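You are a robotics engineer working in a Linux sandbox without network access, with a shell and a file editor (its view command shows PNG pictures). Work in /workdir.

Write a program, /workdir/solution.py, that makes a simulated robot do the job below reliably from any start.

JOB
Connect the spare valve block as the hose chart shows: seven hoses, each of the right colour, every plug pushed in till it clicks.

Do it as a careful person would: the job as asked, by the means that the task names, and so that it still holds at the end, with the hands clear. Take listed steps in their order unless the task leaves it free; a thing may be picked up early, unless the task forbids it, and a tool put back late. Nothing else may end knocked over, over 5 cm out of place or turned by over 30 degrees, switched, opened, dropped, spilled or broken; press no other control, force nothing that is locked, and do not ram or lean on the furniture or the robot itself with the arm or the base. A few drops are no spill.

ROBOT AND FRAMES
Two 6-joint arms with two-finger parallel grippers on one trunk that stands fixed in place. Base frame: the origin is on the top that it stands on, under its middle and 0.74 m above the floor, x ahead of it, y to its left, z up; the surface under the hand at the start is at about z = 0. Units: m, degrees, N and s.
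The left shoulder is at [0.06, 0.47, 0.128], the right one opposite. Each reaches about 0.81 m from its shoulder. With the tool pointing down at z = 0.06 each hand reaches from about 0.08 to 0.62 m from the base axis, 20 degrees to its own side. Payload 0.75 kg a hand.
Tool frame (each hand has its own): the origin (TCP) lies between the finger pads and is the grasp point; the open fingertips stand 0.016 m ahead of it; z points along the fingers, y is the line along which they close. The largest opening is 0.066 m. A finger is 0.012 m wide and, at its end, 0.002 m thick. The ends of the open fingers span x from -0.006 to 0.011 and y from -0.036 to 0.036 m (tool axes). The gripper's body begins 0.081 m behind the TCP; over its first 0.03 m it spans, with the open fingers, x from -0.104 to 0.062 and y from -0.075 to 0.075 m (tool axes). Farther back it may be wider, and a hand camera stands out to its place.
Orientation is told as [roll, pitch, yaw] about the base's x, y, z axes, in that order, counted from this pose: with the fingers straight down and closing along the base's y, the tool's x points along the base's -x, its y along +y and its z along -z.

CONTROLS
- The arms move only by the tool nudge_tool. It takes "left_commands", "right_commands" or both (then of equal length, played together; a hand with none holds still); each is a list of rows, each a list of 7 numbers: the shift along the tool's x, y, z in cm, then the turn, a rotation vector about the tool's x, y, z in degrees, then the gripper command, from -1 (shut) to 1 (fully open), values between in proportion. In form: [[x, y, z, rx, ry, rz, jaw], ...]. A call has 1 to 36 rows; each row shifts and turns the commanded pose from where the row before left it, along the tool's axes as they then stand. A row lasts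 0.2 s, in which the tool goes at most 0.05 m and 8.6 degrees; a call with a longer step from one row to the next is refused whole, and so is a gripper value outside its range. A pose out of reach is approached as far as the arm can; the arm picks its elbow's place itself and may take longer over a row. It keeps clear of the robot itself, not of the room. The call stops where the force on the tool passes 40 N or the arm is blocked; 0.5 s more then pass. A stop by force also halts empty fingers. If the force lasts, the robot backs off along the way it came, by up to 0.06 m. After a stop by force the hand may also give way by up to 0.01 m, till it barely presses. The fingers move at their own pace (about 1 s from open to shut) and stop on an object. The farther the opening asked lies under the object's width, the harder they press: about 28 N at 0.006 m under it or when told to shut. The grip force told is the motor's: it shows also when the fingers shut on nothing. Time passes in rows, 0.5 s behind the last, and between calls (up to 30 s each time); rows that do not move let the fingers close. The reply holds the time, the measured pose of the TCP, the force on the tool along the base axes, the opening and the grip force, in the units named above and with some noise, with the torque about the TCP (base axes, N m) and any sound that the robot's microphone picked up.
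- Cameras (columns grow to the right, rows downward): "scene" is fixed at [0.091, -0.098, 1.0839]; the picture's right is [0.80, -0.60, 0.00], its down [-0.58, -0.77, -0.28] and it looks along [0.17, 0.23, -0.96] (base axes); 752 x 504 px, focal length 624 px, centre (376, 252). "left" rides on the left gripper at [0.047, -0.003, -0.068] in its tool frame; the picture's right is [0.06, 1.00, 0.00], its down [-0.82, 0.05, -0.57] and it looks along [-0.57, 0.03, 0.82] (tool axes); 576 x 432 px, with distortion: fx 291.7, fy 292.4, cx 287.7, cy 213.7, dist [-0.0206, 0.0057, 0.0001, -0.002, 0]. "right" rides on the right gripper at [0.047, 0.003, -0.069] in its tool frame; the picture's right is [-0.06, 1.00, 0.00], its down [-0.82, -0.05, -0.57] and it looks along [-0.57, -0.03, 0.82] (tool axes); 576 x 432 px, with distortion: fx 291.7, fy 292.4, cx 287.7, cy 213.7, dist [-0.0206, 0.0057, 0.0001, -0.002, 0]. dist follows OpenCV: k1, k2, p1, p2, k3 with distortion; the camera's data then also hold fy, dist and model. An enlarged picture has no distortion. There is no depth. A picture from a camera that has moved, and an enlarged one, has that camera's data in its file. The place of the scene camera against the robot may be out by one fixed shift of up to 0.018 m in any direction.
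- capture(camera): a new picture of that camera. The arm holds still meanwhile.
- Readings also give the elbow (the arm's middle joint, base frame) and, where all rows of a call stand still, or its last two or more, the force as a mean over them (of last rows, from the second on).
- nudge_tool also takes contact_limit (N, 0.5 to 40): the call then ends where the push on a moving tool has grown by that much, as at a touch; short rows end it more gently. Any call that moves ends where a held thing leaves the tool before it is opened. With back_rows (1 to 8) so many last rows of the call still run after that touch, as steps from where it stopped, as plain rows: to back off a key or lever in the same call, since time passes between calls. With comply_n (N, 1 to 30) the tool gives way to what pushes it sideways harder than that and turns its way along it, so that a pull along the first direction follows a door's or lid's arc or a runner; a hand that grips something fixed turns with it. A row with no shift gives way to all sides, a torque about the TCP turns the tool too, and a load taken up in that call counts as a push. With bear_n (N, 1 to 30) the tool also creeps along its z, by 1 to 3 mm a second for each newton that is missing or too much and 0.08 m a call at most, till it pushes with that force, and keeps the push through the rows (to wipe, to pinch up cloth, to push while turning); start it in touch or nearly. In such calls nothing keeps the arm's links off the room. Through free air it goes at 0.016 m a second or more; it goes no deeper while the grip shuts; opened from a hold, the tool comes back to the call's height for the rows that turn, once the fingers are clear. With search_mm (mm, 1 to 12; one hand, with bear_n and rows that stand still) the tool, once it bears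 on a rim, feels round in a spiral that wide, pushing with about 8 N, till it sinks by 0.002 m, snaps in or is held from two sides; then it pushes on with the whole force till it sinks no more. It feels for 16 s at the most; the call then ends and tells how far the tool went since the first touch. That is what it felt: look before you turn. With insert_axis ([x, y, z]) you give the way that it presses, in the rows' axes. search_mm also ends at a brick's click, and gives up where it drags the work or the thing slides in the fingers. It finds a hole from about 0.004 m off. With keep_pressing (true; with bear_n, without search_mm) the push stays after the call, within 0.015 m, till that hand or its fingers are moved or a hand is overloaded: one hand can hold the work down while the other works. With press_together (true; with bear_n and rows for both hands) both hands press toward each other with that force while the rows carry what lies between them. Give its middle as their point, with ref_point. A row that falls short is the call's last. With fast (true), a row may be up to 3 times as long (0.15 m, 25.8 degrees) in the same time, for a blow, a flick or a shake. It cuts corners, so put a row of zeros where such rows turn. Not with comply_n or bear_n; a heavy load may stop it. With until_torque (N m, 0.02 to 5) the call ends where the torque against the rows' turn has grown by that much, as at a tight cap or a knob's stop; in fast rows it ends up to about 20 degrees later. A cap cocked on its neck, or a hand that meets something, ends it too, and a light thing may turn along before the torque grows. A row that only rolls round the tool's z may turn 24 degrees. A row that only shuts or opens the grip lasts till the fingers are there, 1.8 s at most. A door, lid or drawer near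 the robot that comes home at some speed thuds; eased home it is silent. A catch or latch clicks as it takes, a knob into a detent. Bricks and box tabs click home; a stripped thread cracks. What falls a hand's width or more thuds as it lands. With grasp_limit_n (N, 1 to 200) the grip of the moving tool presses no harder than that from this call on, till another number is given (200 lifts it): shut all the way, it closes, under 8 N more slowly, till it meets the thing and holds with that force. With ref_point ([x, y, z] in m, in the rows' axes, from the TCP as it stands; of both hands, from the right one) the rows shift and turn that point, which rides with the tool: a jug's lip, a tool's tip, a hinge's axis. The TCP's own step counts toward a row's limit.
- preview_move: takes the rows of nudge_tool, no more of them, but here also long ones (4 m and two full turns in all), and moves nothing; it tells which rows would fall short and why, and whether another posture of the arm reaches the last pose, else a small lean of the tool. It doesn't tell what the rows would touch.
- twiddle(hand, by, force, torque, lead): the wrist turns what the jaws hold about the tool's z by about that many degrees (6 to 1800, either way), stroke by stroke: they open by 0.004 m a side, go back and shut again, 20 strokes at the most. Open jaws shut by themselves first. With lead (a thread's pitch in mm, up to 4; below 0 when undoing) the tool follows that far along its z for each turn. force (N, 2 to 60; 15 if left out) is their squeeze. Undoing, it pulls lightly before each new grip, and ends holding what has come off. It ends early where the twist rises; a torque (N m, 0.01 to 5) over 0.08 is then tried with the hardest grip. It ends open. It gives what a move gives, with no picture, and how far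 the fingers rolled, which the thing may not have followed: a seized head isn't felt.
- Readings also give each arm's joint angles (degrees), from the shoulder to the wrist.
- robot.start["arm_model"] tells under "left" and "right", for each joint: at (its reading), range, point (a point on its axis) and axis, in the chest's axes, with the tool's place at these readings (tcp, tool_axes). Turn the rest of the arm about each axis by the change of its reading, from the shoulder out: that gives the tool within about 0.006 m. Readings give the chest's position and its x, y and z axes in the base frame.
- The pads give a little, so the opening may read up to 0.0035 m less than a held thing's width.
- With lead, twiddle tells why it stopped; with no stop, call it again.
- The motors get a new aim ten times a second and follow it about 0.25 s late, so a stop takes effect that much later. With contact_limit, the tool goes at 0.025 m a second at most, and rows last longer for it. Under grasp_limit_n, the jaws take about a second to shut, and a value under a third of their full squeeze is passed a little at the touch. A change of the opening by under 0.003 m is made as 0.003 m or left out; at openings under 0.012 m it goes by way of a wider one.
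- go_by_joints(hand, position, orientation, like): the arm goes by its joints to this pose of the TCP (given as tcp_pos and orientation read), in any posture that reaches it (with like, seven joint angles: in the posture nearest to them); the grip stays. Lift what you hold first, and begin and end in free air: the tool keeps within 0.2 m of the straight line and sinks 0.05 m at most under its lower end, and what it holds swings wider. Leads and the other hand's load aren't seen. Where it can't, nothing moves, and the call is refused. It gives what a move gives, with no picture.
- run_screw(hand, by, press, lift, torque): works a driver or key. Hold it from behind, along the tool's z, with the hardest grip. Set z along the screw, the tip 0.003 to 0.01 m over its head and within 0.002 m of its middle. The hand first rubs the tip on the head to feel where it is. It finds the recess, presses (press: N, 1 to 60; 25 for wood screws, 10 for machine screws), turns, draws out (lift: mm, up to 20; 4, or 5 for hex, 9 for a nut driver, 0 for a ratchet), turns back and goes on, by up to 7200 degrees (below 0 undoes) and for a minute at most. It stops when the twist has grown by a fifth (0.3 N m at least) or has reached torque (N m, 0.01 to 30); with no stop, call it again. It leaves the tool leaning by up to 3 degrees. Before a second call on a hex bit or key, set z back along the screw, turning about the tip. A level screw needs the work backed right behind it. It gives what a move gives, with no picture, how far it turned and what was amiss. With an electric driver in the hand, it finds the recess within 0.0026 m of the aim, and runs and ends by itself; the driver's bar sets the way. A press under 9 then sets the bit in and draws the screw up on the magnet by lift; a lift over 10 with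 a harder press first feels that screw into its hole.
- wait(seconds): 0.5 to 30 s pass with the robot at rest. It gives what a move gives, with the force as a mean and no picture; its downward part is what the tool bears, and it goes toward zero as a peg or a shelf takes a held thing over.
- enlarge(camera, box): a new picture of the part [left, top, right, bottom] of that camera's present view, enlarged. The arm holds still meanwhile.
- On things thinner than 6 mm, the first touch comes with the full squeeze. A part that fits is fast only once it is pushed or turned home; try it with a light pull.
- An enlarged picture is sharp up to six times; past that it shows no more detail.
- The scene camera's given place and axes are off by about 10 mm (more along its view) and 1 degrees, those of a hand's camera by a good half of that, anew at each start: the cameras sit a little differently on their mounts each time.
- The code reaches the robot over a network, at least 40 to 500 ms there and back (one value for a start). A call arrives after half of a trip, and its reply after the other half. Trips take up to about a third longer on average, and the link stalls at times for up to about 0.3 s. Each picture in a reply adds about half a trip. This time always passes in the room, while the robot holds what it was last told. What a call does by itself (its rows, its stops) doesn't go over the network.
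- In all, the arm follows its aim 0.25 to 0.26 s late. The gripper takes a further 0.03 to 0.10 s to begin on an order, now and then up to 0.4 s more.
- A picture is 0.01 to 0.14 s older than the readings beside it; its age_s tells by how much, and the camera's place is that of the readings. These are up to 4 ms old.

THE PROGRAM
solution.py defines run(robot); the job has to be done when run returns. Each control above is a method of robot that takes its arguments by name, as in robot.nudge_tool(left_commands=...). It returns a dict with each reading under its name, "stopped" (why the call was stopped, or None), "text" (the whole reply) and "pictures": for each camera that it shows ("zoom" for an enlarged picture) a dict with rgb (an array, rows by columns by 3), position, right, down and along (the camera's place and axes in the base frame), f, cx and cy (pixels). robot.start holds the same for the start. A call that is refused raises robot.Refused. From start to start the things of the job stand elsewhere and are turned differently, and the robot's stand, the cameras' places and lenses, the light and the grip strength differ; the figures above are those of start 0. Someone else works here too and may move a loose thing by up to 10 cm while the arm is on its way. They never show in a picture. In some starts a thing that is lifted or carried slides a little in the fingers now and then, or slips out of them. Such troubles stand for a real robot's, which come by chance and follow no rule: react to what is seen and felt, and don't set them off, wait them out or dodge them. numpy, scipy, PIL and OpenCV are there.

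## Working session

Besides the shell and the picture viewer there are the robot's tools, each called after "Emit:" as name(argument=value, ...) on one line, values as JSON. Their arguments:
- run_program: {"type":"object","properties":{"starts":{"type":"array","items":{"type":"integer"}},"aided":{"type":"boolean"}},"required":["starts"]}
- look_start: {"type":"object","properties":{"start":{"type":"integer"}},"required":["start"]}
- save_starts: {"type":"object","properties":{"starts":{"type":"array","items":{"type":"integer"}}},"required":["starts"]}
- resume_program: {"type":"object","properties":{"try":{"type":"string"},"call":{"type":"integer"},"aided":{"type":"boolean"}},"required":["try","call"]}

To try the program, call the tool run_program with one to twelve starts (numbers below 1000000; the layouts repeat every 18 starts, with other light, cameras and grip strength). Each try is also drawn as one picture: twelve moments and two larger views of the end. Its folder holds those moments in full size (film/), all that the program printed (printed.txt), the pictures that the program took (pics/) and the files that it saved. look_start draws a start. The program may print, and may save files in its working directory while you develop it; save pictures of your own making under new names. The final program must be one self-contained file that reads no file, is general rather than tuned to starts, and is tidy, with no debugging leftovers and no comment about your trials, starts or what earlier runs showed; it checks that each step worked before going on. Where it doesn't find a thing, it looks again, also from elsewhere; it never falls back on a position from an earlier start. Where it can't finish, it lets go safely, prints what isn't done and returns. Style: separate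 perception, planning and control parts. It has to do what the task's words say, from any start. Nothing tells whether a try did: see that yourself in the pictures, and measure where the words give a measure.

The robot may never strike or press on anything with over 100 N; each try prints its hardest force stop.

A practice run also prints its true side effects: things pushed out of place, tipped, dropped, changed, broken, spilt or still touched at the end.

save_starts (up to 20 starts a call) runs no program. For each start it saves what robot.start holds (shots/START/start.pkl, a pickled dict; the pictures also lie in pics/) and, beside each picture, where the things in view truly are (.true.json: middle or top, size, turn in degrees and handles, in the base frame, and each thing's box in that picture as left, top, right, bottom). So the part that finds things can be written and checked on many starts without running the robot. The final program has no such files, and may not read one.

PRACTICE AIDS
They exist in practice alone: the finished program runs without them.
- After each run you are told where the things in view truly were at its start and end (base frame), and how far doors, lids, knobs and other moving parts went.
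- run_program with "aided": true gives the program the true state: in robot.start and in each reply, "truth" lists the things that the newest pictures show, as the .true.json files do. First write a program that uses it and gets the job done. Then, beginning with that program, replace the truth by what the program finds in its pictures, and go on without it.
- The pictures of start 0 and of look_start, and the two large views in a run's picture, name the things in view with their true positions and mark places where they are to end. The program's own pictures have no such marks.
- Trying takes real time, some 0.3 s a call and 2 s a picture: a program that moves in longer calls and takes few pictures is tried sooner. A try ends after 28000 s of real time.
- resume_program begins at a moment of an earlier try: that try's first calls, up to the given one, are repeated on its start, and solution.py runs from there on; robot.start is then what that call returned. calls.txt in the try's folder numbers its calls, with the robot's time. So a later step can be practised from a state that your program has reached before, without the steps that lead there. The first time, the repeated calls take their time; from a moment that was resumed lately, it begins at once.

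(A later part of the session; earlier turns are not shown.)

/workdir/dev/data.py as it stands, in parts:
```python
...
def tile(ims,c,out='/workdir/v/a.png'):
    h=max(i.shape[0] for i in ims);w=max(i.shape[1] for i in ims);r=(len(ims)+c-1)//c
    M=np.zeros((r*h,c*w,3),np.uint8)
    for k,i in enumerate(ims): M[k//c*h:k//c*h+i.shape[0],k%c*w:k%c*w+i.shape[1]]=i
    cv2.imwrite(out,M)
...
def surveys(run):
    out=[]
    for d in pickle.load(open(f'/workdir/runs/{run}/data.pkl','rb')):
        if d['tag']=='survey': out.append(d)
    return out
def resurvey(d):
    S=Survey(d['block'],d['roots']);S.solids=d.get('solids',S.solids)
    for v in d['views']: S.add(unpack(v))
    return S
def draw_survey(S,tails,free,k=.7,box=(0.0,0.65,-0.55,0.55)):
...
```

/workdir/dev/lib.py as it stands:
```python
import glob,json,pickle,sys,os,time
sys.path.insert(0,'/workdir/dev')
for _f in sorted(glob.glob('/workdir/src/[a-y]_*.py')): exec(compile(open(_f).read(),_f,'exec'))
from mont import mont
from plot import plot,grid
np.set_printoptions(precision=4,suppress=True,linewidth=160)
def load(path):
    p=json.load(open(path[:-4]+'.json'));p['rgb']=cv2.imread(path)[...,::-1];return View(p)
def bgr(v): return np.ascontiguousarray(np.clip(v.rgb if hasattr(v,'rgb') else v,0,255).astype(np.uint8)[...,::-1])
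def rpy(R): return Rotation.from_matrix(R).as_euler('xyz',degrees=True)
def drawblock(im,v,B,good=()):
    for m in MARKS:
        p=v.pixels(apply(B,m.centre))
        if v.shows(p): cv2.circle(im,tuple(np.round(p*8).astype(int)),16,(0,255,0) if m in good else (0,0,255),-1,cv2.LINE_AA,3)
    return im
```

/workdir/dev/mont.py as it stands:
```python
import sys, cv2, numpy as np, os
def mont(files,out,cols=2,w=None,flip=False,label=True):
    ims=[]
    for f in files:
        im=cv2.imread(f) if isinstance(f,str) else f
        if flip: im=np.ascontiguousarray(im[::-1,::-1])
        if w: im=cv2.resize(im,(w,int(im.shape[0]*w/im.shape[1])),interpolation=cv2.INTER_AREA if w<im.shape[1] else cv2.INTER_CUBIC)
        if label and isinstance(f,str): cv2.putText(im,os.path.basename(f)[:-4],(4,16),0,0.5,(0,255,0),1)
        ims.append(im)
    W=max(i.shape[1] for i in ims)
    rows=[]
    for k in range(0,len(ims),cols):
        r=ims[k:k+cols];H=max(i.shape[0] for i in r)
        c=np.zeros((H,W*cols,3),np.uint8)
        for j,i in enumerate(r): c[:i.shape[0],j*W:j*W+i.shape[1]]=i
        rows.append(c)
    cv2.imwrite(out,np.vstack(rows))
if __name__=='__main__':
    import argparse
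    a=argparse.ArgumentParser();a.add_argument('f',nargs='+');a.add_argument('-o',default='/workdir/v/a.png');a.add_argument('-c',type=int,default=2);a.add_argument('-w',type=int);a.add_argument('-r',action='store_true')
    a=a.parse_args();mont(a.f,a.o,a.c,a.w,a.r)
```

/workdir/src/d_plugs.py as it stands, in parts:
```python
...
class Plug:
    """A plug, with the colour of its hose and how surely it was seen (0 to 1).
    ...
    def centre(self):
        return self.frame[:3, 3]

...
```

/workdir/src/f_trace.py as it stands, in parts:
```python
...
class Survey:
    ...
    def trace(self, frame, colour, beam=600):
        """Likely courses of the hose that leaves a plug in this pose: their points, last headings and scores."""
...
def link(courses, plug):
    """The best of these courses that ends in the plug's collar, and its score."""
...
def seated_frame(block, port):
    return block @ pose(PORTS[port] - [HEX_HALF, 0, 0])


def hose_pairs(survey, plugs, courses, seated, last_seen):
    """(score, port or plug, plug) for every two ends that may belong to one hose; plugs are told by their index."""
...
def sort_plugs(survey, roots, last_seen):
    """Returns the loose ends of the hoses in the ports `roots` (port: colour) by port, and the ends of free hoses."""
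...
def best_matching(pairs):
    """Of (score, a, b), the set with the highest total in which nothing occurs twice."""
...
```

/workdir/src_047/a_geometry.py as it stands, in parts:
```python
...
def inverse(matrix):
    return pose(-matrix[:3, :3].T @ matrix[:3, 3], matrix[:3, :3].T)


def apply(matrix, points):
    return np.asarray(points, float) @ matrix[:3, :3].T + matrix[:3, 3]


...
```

View /workdir/v/a.png

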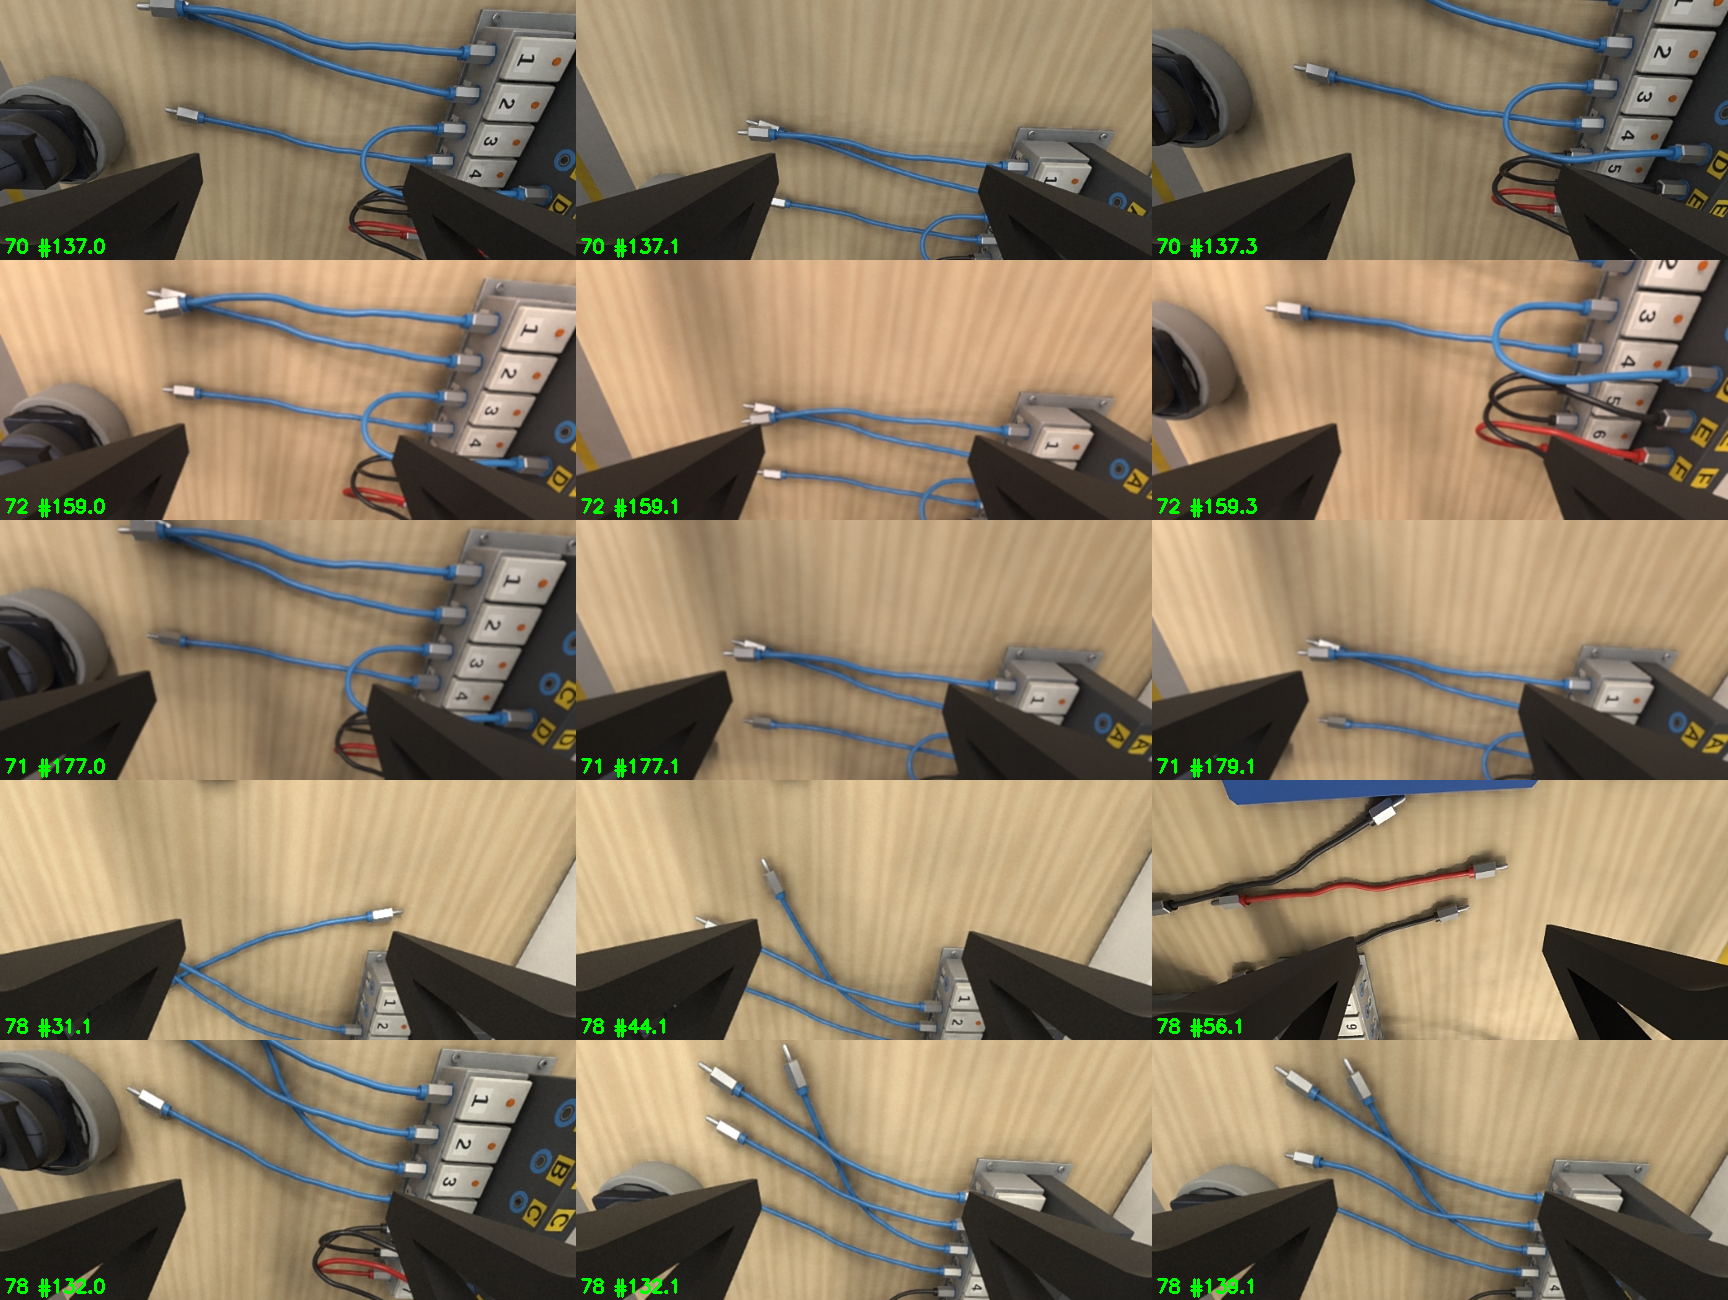

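```bash
cd /workdir; grep -E "^==|tails|chose|!!" runs/051_start78/detail.txt | cut -c1-160 | head -24; cd dev; cat > t28.py <<'EOF'
from data import *
D=pickle.load(open('/workdir/runs/051_start78/data.pkl','rb'));ims=[]
for n in (31,44,132,139):
    d=D[n];S=resurvey(d);plugs=[p for p in S.plugs if p.score>0.6 and p.colour=='blue']
    tails,free=sort_plugs(S,d['roots'],d['last'])
    box=(0.04,0.42,-0.1,0.2)
    im=cv2.resize(draw_survey(S,tails,[],k=1,box=box),None,fx=1.6,fy=1.6);px=lambda P:(int((box[3]-P[1])*1600),int((box[1]-P[0])*1600))
    for port,c in d['roots'].items():
        if c!='blue': continue
        fp=S.trace(seated_frame(S.block,port),c);row=[]
        for p in plugs:
            path,l=link(fp,p);k=[i for i in range(len(fp[0])) if (fp[0][i]==path).all()][0]
            if l>0.3:
                row.append('(%d,%d) L%.2f raw %.2f miss %s'%(p.centre[0]*1e3,p.centre[1]*1e3,l,fp[2][k],((apply(inverse(p.frame),path[-1])-[COLLAR_END,0,0])[:2]*1000).round()))
                if port in '23' and l>0.7: cv2.polylines(im,[np.array([px(q) for q in path])],False,(0,255,0) if port=='2' else (0,0,255),1)
        print(n,port,row)
    ims.append(im)
tile(ims,4)
EOF
python t28.py
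```

```text
  tails {} missing [] free 6
  chose blue [185.1  95.3   7. ] -173 score 0.92
!!    (test drop) 4 [205.  84. 266.] gap 0.0
!! port 4: dropped
== 4 FAILED call 47 t 84.0
  tails {} missing [] free 6
  chose blue [225.6 158.9   7. ] -173 score 0.93
== 4 home call 107 t 173.9
  tails {'4': (110, 43, 142)} missing [] free 5
  chose blue [166.  182.7   7. ] 180 score 0.91
== 3 home call 182 t 283.1
  tails {'3': (102, 70, 142), '4': (110, 48, 128)} missing [] free 2
  chose blue [115.7  16.2   7. ] -142 score 0.81
== 2 home call 253 t 384.5
  tails {'2': (169, 142, 112), '3': (100, 87, 150), '4': (96, 13, 158)} missing [] free 0
  tails {'2': (169, 142, 112), '3': (100, 87, 150), '4': (96, 13, 158)} missing [] free 2
  chose blue [198.5 245.2   7. ] -165 score 0.91
== 1 home call 313 t 474.2
  tails {'1': (104, 129, 142), '2': (172, 139, 105), '3': (100, 87, 142), '4': (94, 15, 142)} missing [] free 5
  chose black [ 260.1 -248.6    7. ] -173 score 0.84
== 5 home call 376 t 571.9
  tails {'1': (105, 129, 142), '2': (173, 139, 105), '3': (101, 87, 142), '4': (95, 16, 142), '5': (83, -125, 180)} missing [] free 4
  tails {'1': (105, 129, 142), '2': (173, 139, 105), '3': (101, 87, 142), '4': (95, 16, 142), '5': (83, -125, 180)} missing [] free 4
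  tails {'1': (105, 129, 142), '2': (173, 139, 105), '3': (101, 87, 142), '4': (95, 16, 142), '5': (83, -125, 180)} missing [] free 4
31 3 ['(101,70) L0.94 raw 0.94 miss [-1.  0.]', '(115,16) L0.72 raw 0.83 miss [16. -0.]', '(109,48) L0.78 raw 0.82 miss [10.  2.]']
31 4 ['(101,70) L0.58 raw 0.73 miss [-19.  -1.]', '(115,16) L0.76 raw 0.84 miss [11.  0.]', '(109,48) L0.87 raw 0.89 miss [-7.  1.]']
44 2 ['(169,141) L0.80 raw 0.86 miss [13.  0.]', '(99,86) L0.94 raw 0.95 miss [4. 0.]']
44 3 ['(169,141) L0.92 raw 0.93 miss [4. 0.]', '(95,12) L0.75 raw 0.76 miss [-5.  1.]', '(99,86) L0.93 raw 0.95 miss [-6. -0.]']
44 4 ['(169,141) L0.64 raw 0.77 miss [-18.  -0.]', '(95,12) L0.96 raw 0.97 miss [2. 1.]', '(99,86) L0.44 raw 0.75 miss [-28.   1.]']
132 1 ['(99,86) L0.78 raw 0.79 miss [3. 0.]', '(101,130) L0.95 raw 0.96 miss [ 4. -1.]']
132 2 ['(169,140) L0.75 raw 0.84 miss [14. -0.]', '(99,86) L0.94 raw 0.95 miss [4. 1.]', '(101,130) L0.74 raw 0.93 miss [-21.  -0.]']
132 3 ['(169,140) L0.92 raw 0.93 miss [ 4. -1.]', '(99,86) L0.92 raw 0.95 miss [-7.  1.]', '(101,130) L0.44 raw 0.93 miss [-35.   1.]', '(95,13) L0.76 raw 0.77 miss [-6.  1.]']
132 4 ['(169,140) L0.64 raw 0.75 miss [-17.   1.]', '(99,86) L0.43 raw 0.75 miss [-28.  -1.]', '(95,13) L0.98 raw 0.99 miss [2. 1.]']
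139 1 ['(156,132) L0.35 raw 0.74 miss [30.  1.]', '(102,130) L0.94 raw 0.95 miss [4. 1.]', '(92,60) L0.75 raw 0.75 miss [1. 1.]']
139 2 ['(156,132) L0.81 raw 0.86 miss [10.  1.]', '(102,130) L0.70 raw 0.91 miss [-23.   2.]', '(92,60) L0.93 raw 0.93 miss [3. 0.]']
139 3 ['(156,132) L0.90 raw 0.91 miss [5. 0.]', '(102,130) L0.50 raw 0.93 miss [-32.   2.]', '(92,60) L0.93 raw 0.94 miss [-4.  1.]', '(97,14) L0.77 raw 0.78 miss [-4.  0.]']
139 4 ['(156,132) L0.64 raw 0.76 miss [-17.  -0.]', '(92,60) L0.43 raw 0.75 miss [-28.   1.]', '(97,14) L0.98 raw 0.99 miss [4. 1.]']
```

View /workdir/v/a.png

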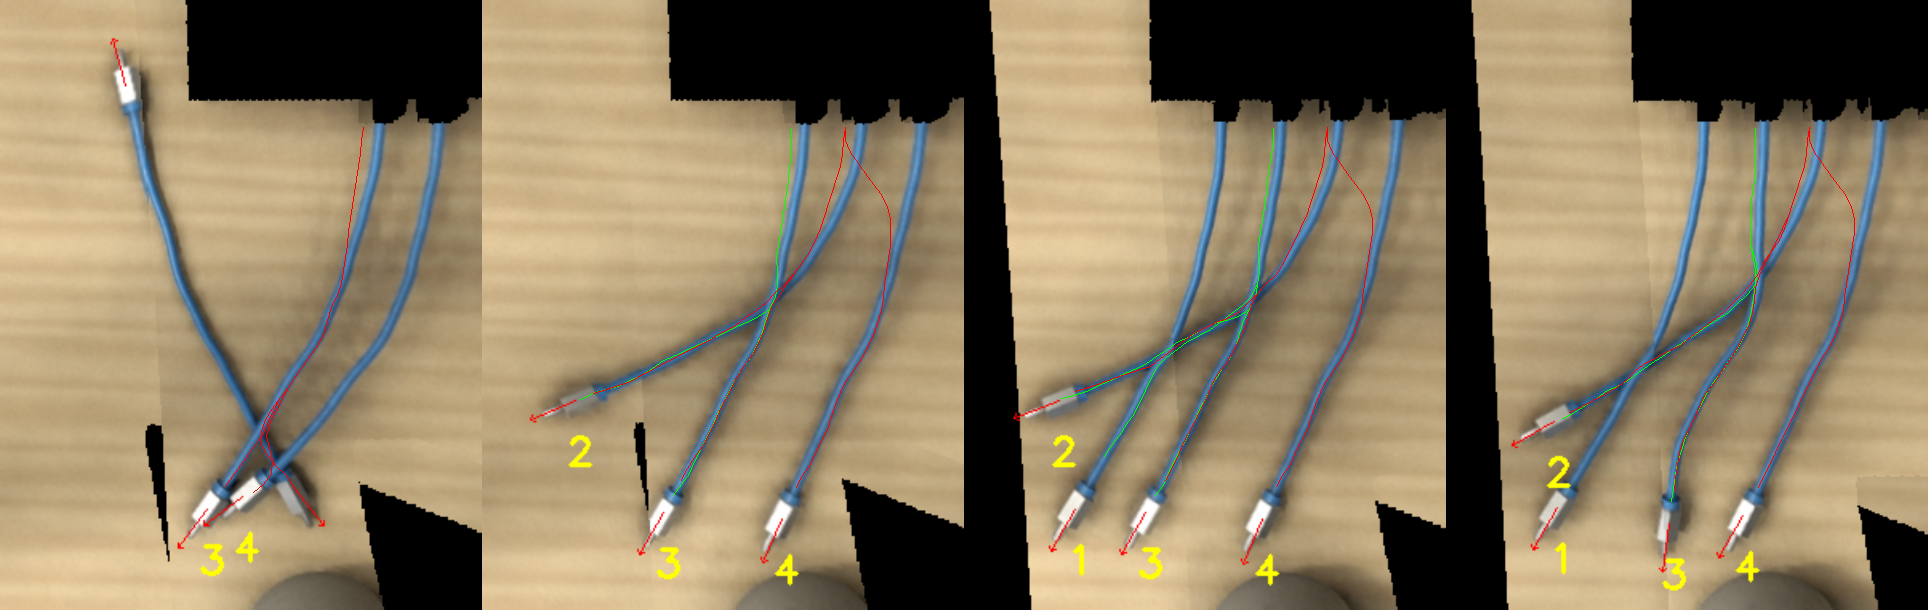

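```bash
cd /workdir/dev; cat > pairs.py <<'EOF'
from data import *
out=[]
for run in sys.argv[2:]:
    D=pickle.load(open(f'/workdir/runs/{run}/data.pkl','rb'))
    prev=None;same=0
    for n,d in enumerate(D):
        if d['tag']!='survey' or not d['roots']: continue
        key=(tuple(d['roots']),len(d['solids']))
        same=same+1 if key==prev else 0;prev=key
        if same>4: continue
        S=resurvey(d)
        plugs=[p for p in S.plugs if p.score>0.6]
        courses=[S.trace(p.frame,p.colour) for p in plugs]
        seated={port:Plug(seated_frame(S.block,port),c,1.0) for port,c in d['roots'].items()}
        fp={port:S.trace(r.frame,r.colour) for port,r in seated.items()}
        L={};B={}
        for port,r in seated.items():
            for i,p in enumerate(plugs):
                if p.colour==r.colour: L[port,i]=link(fp[port],p)[1];B[port,i]=link(courses[i],r)[1]
        tails,free=sort_plugs(S,d['roots'],d['last'])
        out.append(dict(run=run,n=n,nv=len(S.views),block=S.block,roots=d['roots'],last=d['last'],plugs=[(p.frame,p.colour,p.score) for p in plugs],L=L,B=B,
             pairs=[(s+0.3,a,b) for s,a,b in hose_pairs(S,plugs,courses,seated,d['last'])],tails={k:plugs.index(p) for k,p in tails.items()}))
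    del D
    print(run,len(out),flush=True)
pickle.dump(out,open(sys.argv[1],'wb'))
EOF
(nohup python pairs.py /tmp/pd.pkl 051_start6{5,6,7,8,9} 051_start70 > /tmp/pd.log 2>&1 &);(nohup python pairs.py /tmp/pe.pkl 051_start7{1,2,3,4,7,8} > /tmp/pe.log 2>&1 &)
cat > pairs4.py <<'EOF'
from lib import *
R=sum((pickle.load(open(f,'rb')) for f in sys.argv[1:]),[])
def res(r,b,t=0.3):
    P=[(s-t,a,c) for s,a,c in r['pairs'] if a not in r['roots']]
    for (port,i),l in r['L'].items():
        F,c,s=r['plugs'][i];mv=np.linalg.norm(apply(inverse(r['block']),F[:3,3])-r['last'].get(port,np.inf))
        v=l+b*np.exp(-(mv/0.025)**2)+s-0.8
        if v>0.4: P.append((v-t,port,i))
    return {a:c for s,a,c in best_matching(P) if a in r['roots']}
for r in R:
    base=res(r,0.3)
    for b in (0.0,0.1):
        o=res(r,b)
        if o!=base:
            f=lambda p,i:None if i is None else (*(r['plugs'][i][0][:2,3]*1000).astype(int).tolist(),round(r['L'][p,i],2))
            print(r['run'],r['n'],b,{p:(f(p,base.get(p)),f(p,o.get(p))) for p in r['roots'] if base.get(p)!=o.get(p)})
EOF
python pairs4.py /tmp/pa.pkl /tmp/pb.pkl /tmp/pc.pkl
```

```text
047_start53 192 0.0 {'1': (None, (123, 107, 0.85)), '2': ((123, 107, 0.88), (368, -96, 0.66))}
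047_start53 192 0.1 {'1': (None, (123, 107, 0.85)), '2': ((123, 107, 0.88), (368, -96, 0.66))}
047_start57 143 0.0 {'7': ((357, 34, 0.24), None)}
047_start57 143 0.1 {'7': ((357, 34, 0.24), None)}
047_start61 109 0.0 {'1': ((132, 223, 0.56), None)}
047_start61 165 0.0 {'1': ((366, -26, 0.63), (119, 179, 0.89)), '2': ((119, 179, 0.96), (366, -26, 0.76))}
047_start61 172 0.0 {'1': ((365, -26, 0.63), (120, 178, 0.89)), '2': ((120, 178, 0.97), (365, -26, 0.75))}
047_start63 110 0.0 {'5': ((115, -60, 0.93), (341, 103, 0.65)), '6': ((341, 103, 0.62), (115, -60, 0.91))}
```

```bash
cd /workdir/dev; cat > gaps.py <<'EOF'
from lib import *
import collections
C=collections.Counter()
for run in sorted(os.listdir('/workdir/runs')):
    if run[:3]<'038' or not os.path.exists(f'/workdir/runs/{run}/log.pkl') or run=='051_start71': continue
    L=pickle.load(open(f'/workdir/runs/{run}/log.pkl','rb'))
    for n in range(3,len(L)):
        for side in ('left','right'):
            rows=[L[k][1].get(side+'_commands') for k in (n-2,n-1,n)]
            if all(rows) and rows[0][-1][6]>-0.6 and rows[1][0][6]==-1 and len(rows[2])==1 and L[n][2][side+'_tcp_pos'][2]<0.06:
                C[round(L[n][2][side+'_finger_gap']*1000*2)/2]+=1
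print(sorted(C.items()))
EOF
python gaps.py; grep -n "SPREAD" ../src/e_fit.py; grep -E "^== (C|B) FAILED" ../runs/051_start7{0,1,2}/detail.txt | awk -F: '!s[$1 substr($2,1,4)]++'; cat /tmp/pd.log /tmp/pe.log
```

```text
[(4.5, 1), (5.0, 1), (12.5, 12), (13.0, 12), (14.0, 10), (14.5, 753)]
12:LYING_SPREAD = np.r_[0.003, 0.003, 0.002, np.radians([5, 5, 7])]
13:RAISED_SPREAD = np.r_[0.003, 0.002, 0.003, np.radians([10, 14, 7])]
14:HELD_SPREAD = np.r_[0.004, 0.0012, 0.003, np.radians([5, 9, 3])]
15:PORT_SPREAD = np.r_[0.004, 0.0015, 0.0015, np.radians([15, 4, 4])]
130:    best, quality = fit_plug(view, inverse(view.camera) @ flat, LYING_SPREAD)
132:        raised = fit_plug(view, inverse(view.camera) @ pose(ray * height / ray[2]) @ flat, RAISED_SPREAD)
../runs/051_start70/detail.txt:== C FAILED call 747 t 1051.0
../runs/051_start71/detail.txt:== C FAILED call 893 t 1105.8
../runs/051_start71/detail.txt:== B FAILED call 983 t 1218.1
../runs/051_start72/detail.txt:== C FAILED call 849 t 1254.2
051_start65 17
051_start71 31
```

```bash
cd /workdir; cat src/e_fit.py
```

```text
# ----------------------------------------------------------------------------
# Perception: a plug's exact pose, from its edges in a close picture
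# ----------------------------------------------------------------------------

HEX_HALF, HEX_FLAT, CHAMFER = 0.01136, 0.007, 0.00093
STEM_TIP, STEM_RADIUS = 0.02486, 0.00293
COLLAR_END, COLLAR_RADIUS = -0.0165, 0.00573
HOSE_RADIUS = 0.0029
RING_INNER, RING_OUTER = 0.0055, 0.009
EDGE_BINS = 12
OUTLINE_SCALE = 0.986  # blurred edges show a plug slightly smaller, and so farther off, than it is
LYING_SPREAD = np.r_[0.003, 0.003, 0.002, np.radians([5, 5, 7])]
RAISED_SPREAD = np.r_[0.003, 0.002, 0.003, np.radians([10, 14, 7])]
HELD_SPREAD = np.r_[0.004, 0.0012, 0.003, np.radians([5, 9, 3])]
PORT_SPREAD = np.r_[0.004, 0.0015, 0.0015, np.radians([15, 4, 4])]
GOOD_FIT = 0.19
FINE_STEP = np.array([4e-5] * 3 + [2e-3] * 3)


def round_x(x, radius, angles):
    return np.stack(np.broadcast_arrays(x, radius * np.cos(angles), radius * np.sin(angles)), -1)


def inside_plug(points):
    x, radius = points[..., 0], np.hypot(points[..., 1], points[..., 2])
    flats = np.abs(points @ round_x(0.0, 1.0, np.radians([0, 60, 120])).T).max(-1)
    body = flats < HEX_FLAT - np.maximum(0, abs(x) - HEX_HALF + CHAMFER)
    stem = (x < STEM_TIP) & (radius < STEM_RADIUS - np.maximum(0, x - STEM_TIP + CHAMFER))
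    rear = radius < np.where(x > COLLAR_END, COLLAR_RADIUS, HOSE_RADIUS)
    return np.where(x > HEX_HALF, stem, np.where(x > -HEX_HALF, body, rear))


def plug_edges(eye):
    """Points and tangents of the edges and outlines that show from a place in the plug's frame."""
    def hexagon(x, flat):
        return round_x(x, flat / np.cos(np.pi / 6), np.radians(np.arange(30, 391, 60)))
    rims = [hexagon(side * (HEX_HALF - cut), HEX_FLAT - CHAMFER + cut) for cut in (CHAMFER, 0) for side in (-1, 1)]
    lines = [np.linspace(rims[0][k], rims[1][k], 7) for k in range(6)]
    lines += [np.linspace(rim[k], rim[k + 1], 4) for rim in rims[:2] for k in range(6)]
    lines += [np.linspace(rim[k], rim[k + 1], 3) for rim in rims[2:] for k in range(6)]
    lines += [round_x(x, COLLAR_RADIUS, np.linspace(0, 2 * np.pi, 25)) for x in (COLLAR_END, -HEX_HALF - 0.00005)]
    toward, distance = np.arctan2(eye[2], eye[1]), max(np.hypot(eye[1], eye[2]), 0.01)
    for start, end, radius in ((HEX_HALF, STEM_TIP - CHAMFER, STEM_RADIUS), (COLLAR_END, -HEX_HALF, COLLAR_RADIUS),
                               (COLLAR_END - 0.008, COLLAR_END, HOSE_RADIUS)):
        grazing = np.arccos(radius / distance)
        lines += [round_x(np.linspace(start, end, 5), radius, toward + side * grazing) for side in (-1, 1)]
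    cut = CHAMFER if STEM_TIP - eye[0] > distance else 0.0
    lines.append(round_x(STEM_TIP - cut, STEM_RADIUS - CHAMFER + cut, toward + np.linspace(-1.5, 1.5, 9)))
    points = np.vstack([(line[1:] + line[:-1]) / 2 for line in lines])
    tangents = np.vstack([line[1:] - line[:-1] for line in lines])
    rays = (eye - points) / np.linalg.norm(eye - points, axis=1)[:, None]
    sight_lines = points[:, None] * [1, 1.03, 1.03] + rays[:, None] * np.arange(0.001, 0.04, 0.001)[:, None]
    shown = ~inside_plug(sight_lines).any(1)
    return points[shown], tangents[shown]


class EdgeMap:
    """Edge strength by direction around a point, resampled to a fixed number of cells to the millimetre."""

    STEP, HALF = 0.00016, 0.036

    def __init__(self, view, centre):
        along = unit(centre)
        right = unit(np.cross([0, 1, 0], along))
        self.axes, self.distance = np.array([right, np.cross(along, right), along]), np.linalg.norm(centre)
        grid = plane_grid(centre, *self.axes[:2], self.HALF, self.HALF, self.STEP)
        logs = cv2.GaussianBlur(log_colour(view.sample(grid)[0]), (0, 0), 1.3)
        dx, dy = (cv2.Sobel(logs, cv2.CV_32F, *order, scale=0.125) for order in ((1, 0), (0, 1)))
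        xx, xy, yy = (dx * dx).mean(-1), (dx * dy).mean(-1), (dy * dy).mean(-1)
        angle, strength = 0.5 * np.arctan2(2 * xy, xx - yy), np.sqrt(xx + yy)
        floor = 3 * np.median(strength) + 0.004
        strength /= floor + cv2.dilate(strength, disc(3))
        self.maps = [strength ** 2 * np.abs(np.cos(angle - np.pi * k / EDGE_BINS)) ** 12 for k in range(EDGE_BINS)]

    def blurred(self, sigma):
        return np.array([cv2.GaussianBlur(m, (0, 0), sigma / self.STEP) for m in self.maps])

    def cells(self, points):
        points = points @ self.axes.T
        return (points[..., :2] / points[..., 2:] * self.distance + self.HALF) / self.STEP


def fit_plug(view, guess, spread, sunk=0.0):
    """The pose in the camera of a plug near the guess, its stem so far in a port, and how well it matches (0 to 1)."""
    edges = EdgeMap(view, guess[:3, 3])
    coarse, *finer = [edges.blurred(sigma) for sigma in (0.0005, 0.0003, 0.00017, 0.0001)]
    random = np.random.default_rng(0)

    def placed(sixes, roll):
        tilt = Rotation.from_rotvec(sixes[..., 3:] * [0, 1, 1])
        spin = Rotation.from_rotvec((sixes[..., 3:4] + roll) * [1, 0, 0])
        return guess[:3, :3] @ (tilt * spin).as_matrix(), apply(guess, sixes[..., :3])

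    def rate(sixes, roll, maps):
        rotation, centre = placed(sixes.mean(0), roll)
        points, tangents = plug_edges(-centre @ rotation)
        points, tangents = (part[points[:, 0] <= STEM_TIP - sunk] for part in (points, tangents))
        run = edges.cells((points + tangents) @ rotation.T + centre) - edges.cells(points @ rotation.T + centre)
        bins = np.rint(np.arctan2(run[:, 0], -run[:, 1]) / np.pi * EDGE_BINS).astype(int) % EDGE_BINS
        rotations, centres = placed(sixes, roll)
        cells = edges.cells(points @ rotations.transpose(0, 2, 1) + centres[:, None])
        cells = np.clip(np.rint(cells).astype(int), 0, maps.shape[1] - 1)
        return maps[bins, cells[..., 1], cells[..., 0]].mean(1) * np.exp(-0.01 * ((sixes / spread) ** 2).sum(1))

    def refine(mean, covariance, roll, maps, rounds):
        for _ in range(rounds):
            sixes = random.multivariate_normal(mean, covariance, 400)
            scores = rate(sixes, roll, maps)
            elite = sixes[np.argsort(-scores)[:40]]
            mean, covariance = elite.mean(0), 1.5 * np.cov(elite.T) + np.diag(FINE_STEP ** 2)
        return scores.max(), mean, covariance, roll
    seeds = []
    for roll in np.radians([0.0, 30.0]):
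        sixes = random.normal(size=(12000, 6)) * spread
        scores = rate(sixes, roll, coarse)
        for _ in range(4):
            seed = sixes[np.argmax(scores)]
            seeds.append(refine(seed, np.diag((spread / 3) ** 2), roll, finer[0], 4))
            scores[np.linalg.norm((sixes - seed) / spread, axis=1) < 1.2] = 0
    for maps, keep in zip(finer[1:], (3, 1)):
        seeds = [refine(*seed[1:], maps, 5) for seed in sorted(seeds, key=lambda s: -s[0])[:keep]]
    score, mean, _, roll = seeds[0]
    rotation, centre = placed(mean, roll)
    return pose(centre * OUTLINE_SCALE, rotation), float(score)


def fit_loose_plug(view, flat):
    """The frame of a plug that seemed to lie flat on the table, though it may be raised along the line of sight."""
    ray = view.camera[:3, 3] - flat[:3, 3]
    best, quality = fit_plug(view, inverse(view.camera) @ flat, LYING_SPREAD)
    for height in (0.008, 0.018, 0.028, 0.04):
        raised = fit_plug(view, inverse(view.camera) @ pose(ray * height / ray[2]) @ flat, RAISED_SPREAD)
        if raised[1] > max(quality + 0.03, GOOD_FIT):
            best, quality = raised
    frame = unrolled(view.camera @ best)
    return frame if quality > GOOD_FIT and frame[2, 3] > PLUG_HEIGHT + 0.005 else flat


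def fit_ring(view, mouth):
    """A port's frame in the camera, moved to where the upper arc of its blue ring is seen; None if it isn't."""
    blue, step = cv2.GaussianBlur(view.rgb[..., 2] - view.rgb[..., 0], (0, 0), 1.0), 0.00025
    patch = view.sample(apply(mouth, plane_grid(0, np.eye(3)[1], UP, 0.018, 0.018, step)), blue)[0]
    _, y, z = np.moveaxis(plane_grid(0, np.eye(3)[1], UP, 0.011, 0.011, step), -1, 0)
    radius = np.hypot(y, z)
    band = ((radius > RING_INNER) & (radius < RING_OUTER)).astype(np.float32)
    found = peak(np.nan_to_num(cv2.matchTemplate(patch, band, cv2.TM_CCOEFF_NORMED,
                                                 mask=((z > -0.002) & (radius < 0.011)).astype(np.float32))))
    if found is None or found[1] < 0.6:
        return None
    shift = np.r_[0.0, found[0] * step - 0.007]
    angles, offsets = np.radians(np.arange(-15, 196, 7.5)), np.arange(-0.001, 0.00101, 0.00004)
    profiles, seen = view.sample(apply(mouth, shift + round_x(0.0, RING_OUTER + offsets, angles[:, None])), blue)
    fall = np.maximum(-np.gradient(profiles, axis=1), 1e-6) ** 3
    rim = apply(mouth, shift + round_x(0.0, RING_OUTER + fall @ offsets / fall.sum(1), angles))[seen.all(1)]
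    eye, rays = inverse(mouth)[:3, 3], rim @ mouth[:3, :3]

    def misfit(centre):
        hits = eye + rays * ((centre[0] - eye[0]) / rays[:, :1])
        return np.r_[(np.linalg.norm(hits - centre, axis=1) - RING_OUTER) / 0.00008, centre[0] / 0.001]
    return mouth @ pose(least_squares(misfit, shift, loss="soft_l1", x_scale=0.001).x)


def port_is_empty(view, mouth):
    """Whether the port with this frame in the camera shows the whole of its blue ring."""
    mouth = fit_ring(view, mouth)
    if mouth is None:
        return False
    radii, angles = np.array([[0.8], [1.2]]) * RING_OUTER, np.radians(np.arange(0, 360, 15))
    (ring, face), seen = view.sample(apply(mouth, round_x(0.0, radii, angles)), blueness(view.rgb))
    return bool(seen.all() and ring.min() > (ring[3:10].mean() + face[3:10].mean()) / 2)
```

```bash
cd /workdir; ls; wc -l src/*; ls -la /tmp/p?.pkl; ps aux | grep -c "pairs.py"
```

```text
build.py
dev
final_039.py
pics
runs
shots
solution.py
src
src_031
src_032
src_038b
src_047
start0
v
    7 src/0_head.txt
   84 src/a_geometry.py
  100 src/b_view.py
  141 src/c_block.py
  112 src/d_plugs.py
  170 src/e_fit.py
  157 src/f_trace.py
   78 src/g_chart.py
  111 src/k_plan.py
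   83 src/m_kin.py
  235 src/n_arm.py
  281 src/p_hand.py
  225 src/r_job.py
 1784 total
-rw-r--r-- 1 agent agent 258522 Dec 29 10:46 /tmp/pa.pkl
-rw-r--r-- 1 agent agent 214385 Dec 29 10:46 /tmp/pb.pkl
-rw-r--r-- 1 agent agent 707443 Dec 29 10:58 /tmp/pc.pkl
3
```

```bash
cd /workdir; cat src/r_job.py
```

```text
# ----------------------------------------------------------------------------
# The job
# ----------------------------------------------------------------------------

# Places to survey the table from, in groups; a later group is used only if the earlier ones leave no good choice.
HOSE_VIEWS = ([(0.25, 0.16), (0.26, 0.29)], [(0.27, 0.42)], [(0.2, 0.23), (0.4, 0.24), (0.4, 0.37)],
              [(0.3, 0.53), (0.26, 0.03)])
TAIL_VIEWS = ([(0.23, 0.12), (0.23, 0.23)], [(0.28, 0.34), (0.28, 0.01), (0.32, 0.17)])
ATTEMPTS = 5


class Job:
    """The order of the work, and what is known of the ports: which plugs are home and which only started."""

    def __init__(self, robot):
        self.robot = robot
        self.hands = [Hand(robot, "left"), Hand(robot, "right")]
        self.active = self.hands[0]
        self.chart = {}
        self.home, self.started = set(), {}
        self.last_seen, self.misses, self.route = {}, [], []

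    @property
    def filled(self):
        return self.home | set(self.started)

    def use(self, hand):
        """Make this the working hand, with the other one out of its way."""
        if hand is not self.active:
            self.active.park()
            self.active = hand
        if hand.block is None:
            hand.calibrate()

    def hand_for(self, lower):
        return self.hands[int(PORTS[lower][1] + PORTS[self.chart[lower][0]][1] < 0)]

    def prepare(self):
        """Calibrate both hands while the block is bare, and read the chart with whichever camera can."""
        for hand in self.hands[::-1]:
            try:
                self.use(hand)
                self.chart = self.chart or next(filter(None, map(read_chart, hand.chart_views())), {})
            except Setback as setback:
                print(f"preparing the {hand.side} hand: {setback}")
        if not self.chart:
            self.active.park()
            self.chart = read_chart(View(self.robot.capture(camera="scene")["pictures"]["scene"])) or {}

    def look_for(self, hand, views, choose):
        """Survey the table, from more places if need be, till a choice can be made among its plugs."""
        survey = Survey(hand.block, self.filled)
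        roots = {port: colour for port, (upper, colour) in self.chart.items()
                 if port in self.filled and upper not in self.filled}
        for places in views:
            for place in places:
                hand.survey(survey, *place)
            tails, free = sort_plugs(survey, roots, self.last_seen)
            self.last_seen.update({port: apply(inverse(hand.block), plug.centre) for port, plug in tails.items()})
            cost, plug = min(choose(survey, tails, free), key=lambda option: option[0], default=(np.inf, None))
            if cost < (np.inf if places is views[-1] else 1.2 + 0.6 * views.index(places)):
                return plug
        raise Setback("no plug was found that the hand can take")

    def best_grip(self, hand, frame, route):
        """Cost and lean of the best grip on a plug that lets the arm go along its route; no lean if there is none."""
        above = hand.chain.within_reach(viewing_pose(frame, hand.block, self.filled))
        if clearance(above, hand.block, self.filled) < 0.006:
            return np.inf, None
        options = [(DOUBTFUL, None)]
        for rank, lean in enumerate(LEANS):
            tool = frame @ grip_pose(lean)
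            room = min(clearance(pose(height * UP) @ tool, hand.block, self.filled) for height in (0.0, 0.045))
            carried = hand.along(route(frame), inverse(grip_pose(lean)))
            if room > 0.006 and np.isfinite(hand.ease(above, tool, *carried)):
                options.append((0.1 * rank + 2 * ramp(room, 0.025, 0.006), lean))
        return min(options, key=lambda option: option[0])

    def lean_for(self, hand, frame, route):
        lean = self.best_grip(hand, frame, route)[1]
        if lean is None:
            raise Setback("the hand has no room to take hold")
        return lean

    def misses_at(self, plug):
        return sum(np.linalg.norm(place - plug.centre) < 0.02 for place in self.misses)

    def grip_cost(self, hand, target, route):
        """How hard a plug or a place on a hose is to take. A plug may turn out to have room when seen closely."""
        cost, lean = self.best_grip(hand, target.frame, route)
        return np.inf if lean is None and isinstance(target, Drag) else cost + 1.2 * self.misses_at(target)

    def fetch_hose(self, hand, port):
        """Take a free hose of the port's colour by one plug, and lay it out before the port."""
        ports = [name for name in self.chart if self.hand_for(name) is hand]
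        mouth, tail = hand.mouth(port), tail_places(hand.block, ports, hand.sign)[port]

        def wanted(survey, _, free):
            return [(hose_cost(survey, plug, hand.sign), plug) for plug in free if plug.colour == self.chart[port][1]]
        self.fetch(hand, HOSE_VIEWS, wanted, lambda frame: laying_route(frame, mouth, tail, hand))
        self.route = rising_route(mouth)

    def fetch_tail(self, hand, lower):
        """Take the loose end of the hose in a lower port, and bring it round to its upper port."""
        root, mouth = seated_frame(hand.block, lower), hand.mouth(self.chart[lower][0])

        def wanted(_, tails, __):
            return [(0.0, tails[lower])] if lower in tails else []
        self.fetch(hand, TAIL_VIEWS, wanted, lambda frame: looping_route(frame, root, mouth, hand))

    def fetch(self, hand, views, wanted, route):
        """Carry the best of the wanted plugs along a route; if none can be gripped, shift a hose first."""
        def plugs(*sight):
            return [(cost + self.grip_cost(hand, plug, route), plug) for cost, plug in wanted(*sight)]

        def plugs_or_drags(survey, tails, free):
            options = plugs(survey, tails, free)
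            if any(cost < LAST_RESORT for cost, _ in options):
                return options
            drags = [Drag(survey, plug, steps, about, hand.sign) for _, plug in options
                     for steps in (3, 6, 12, 20) for about in (0, 180)]
            return options + [(drag.cost + self.grip_cost(hand, drag, drag.route), drag) for drag in drags]
        choice = self.look_for(hand, views, plugs_or_drags)
        if isinstance(choice, Drag):
            self.drag(hand, choice)
            choice = self.look_for(hand, views, plugs)
        self.take(hand, choice, route)

    def drag(self, hand, drag):
        """Shift a hose whose plugs cannot be gripped where they lie."""
        self.misses.append(drag.centre)
        lean = self.lean_for(hand, drag.frame, drag.route)
        hand.travel(pose(0.045 * UP) @ drag.frame @ grip_pose(lean))
        hand.pick(drag.frame, lean, widths=HOSE_WIDTHS)
        self.route = [drag.frame] + drag.route(drag.frame)
        hand.go(*hand.along(self.route[1:], hand.held), still=1, shift=0.015)
        hand.let_go()

    def take(self, hand, plug, route):
        """Pick a plug up and carry it along its route."""
        missed = self.misses_at(plug)
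        self.misses.append(plug.centre)
        frame, crowding = hand.sight(plug, self.filled)
        lean = self.lean_for(hand, frame, route)
        frame = hand.locate(frame, lean)
        hand.pick(frame, lean, narrow=crowding >= (0.3, 0.7, 0.0)[missed % 3])
        self.misses.pop()
        self.route = [pose(0.005 * UP) @ frame] + route(frame)
        hand.carry(*hand.along(self.route[1:], hand.held), still=1)

    def connect(self, lower, port):
        """One attempt to get a plug of the hose that belongs to a lower port home in one of its two ports."""
        hand = self.hand_for(lower)
        try:
            self.use(hand)
            if port in self.started:
                hand.return_to(self.started[port][0])
            else:
                (self.fetch_hose if port == lower else self.fetch_tail)(hand, lower)
                self.started[port] = hand.start_plug(hand.rolled(hand.mouth(port)))
            hand.push_home(*self.started[port])
            self.home.add(port)
            hand.confirm(self.started.pop(port)[0])
            hand.let_go()
        except Setback as setback:
            print(f"port {port}: {setback}")
            if isinstance(setback, FellOut):
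                self.started.pop(port, None)
                self.home.discard(port)
            self.recover()

    def recover(self):
        """Take what the working hand still holds back to the start of its route, let go and lift the hand clear."""
        hand = self.active
        try:
            hand.relax()
            if hand.holding:
                plug = hand.tool @ hand.held
                nearest = np.argmin([np.linalg.norm(frame[:3, 3] - plug[:3, 3]) for frame in self.route])
                drawn = pose(-0.03 * plug[:3, 0] * (nearest > 0)) @ hand.tool
                hand.go(drawn, *hand.along(self.route[nearest::-1], hand.held), still=1, shift=0.03)
        except Setback as setback:
            print(f"putting a plug down: {setback}")
        try:
            hand.let_go()
        except Setback as setback:
            print(f"lifting the hand: {setback}")

    def work(self):
        """Fill the lower row, then the upper one, each hand from the middle of the block outward."""
        lowers = sorted(self.chart, key=lambda name: (-self.hand_for(name).sign, abs(PORTS[name][1])))
        uppers = sorted(lowers, key=lambda name: (self.hand_for(name).sign, abs(PORTS[self.chart[name][0]][1])))
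        steps = 2 * [(lower, lower) for lower in lowers] + 2 * [(lower, self.chart[lower][0]) for lower in uppers]
        for lower, port in 2 * steps:
            for _ in range(ATTEMPTS):
                if port not in self.home and (port == lower or lower in self.home):
                    self.connect(lower, port)

    def finish(self):
        """Withdraw the working hand and tell what is left undone."""
        for _ in range(2):
            try:
                self.active.park()
                break
            except Setback as setback:
                print(f"withdrawing the hand: {setback}")
                self.recover()
        if not self.chart:
            print("Not done: the hose chart could not be read, so no hose is connected.")
        elif self.home != set(PORTS):
            print("Not done: no plug is home in port " + ", ".join(sorted(set(PORTS) - self.home)) + ".")
        else:
            hoses = [f"{lower}-{upper} {colour}" for lower, (upper, colour) in self.chart.items()]
            print("Done: " + ", ".join(hoses) + ".")


def run(robot):
    job = Job(robot)
    try:
        job.prepare()
        job.work()
    except (Setback, robot.Refused, ValueError, cv2.error) as error:
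        print(f"The work had to stop: {error}")
        job.recover()
    job.finish()
```

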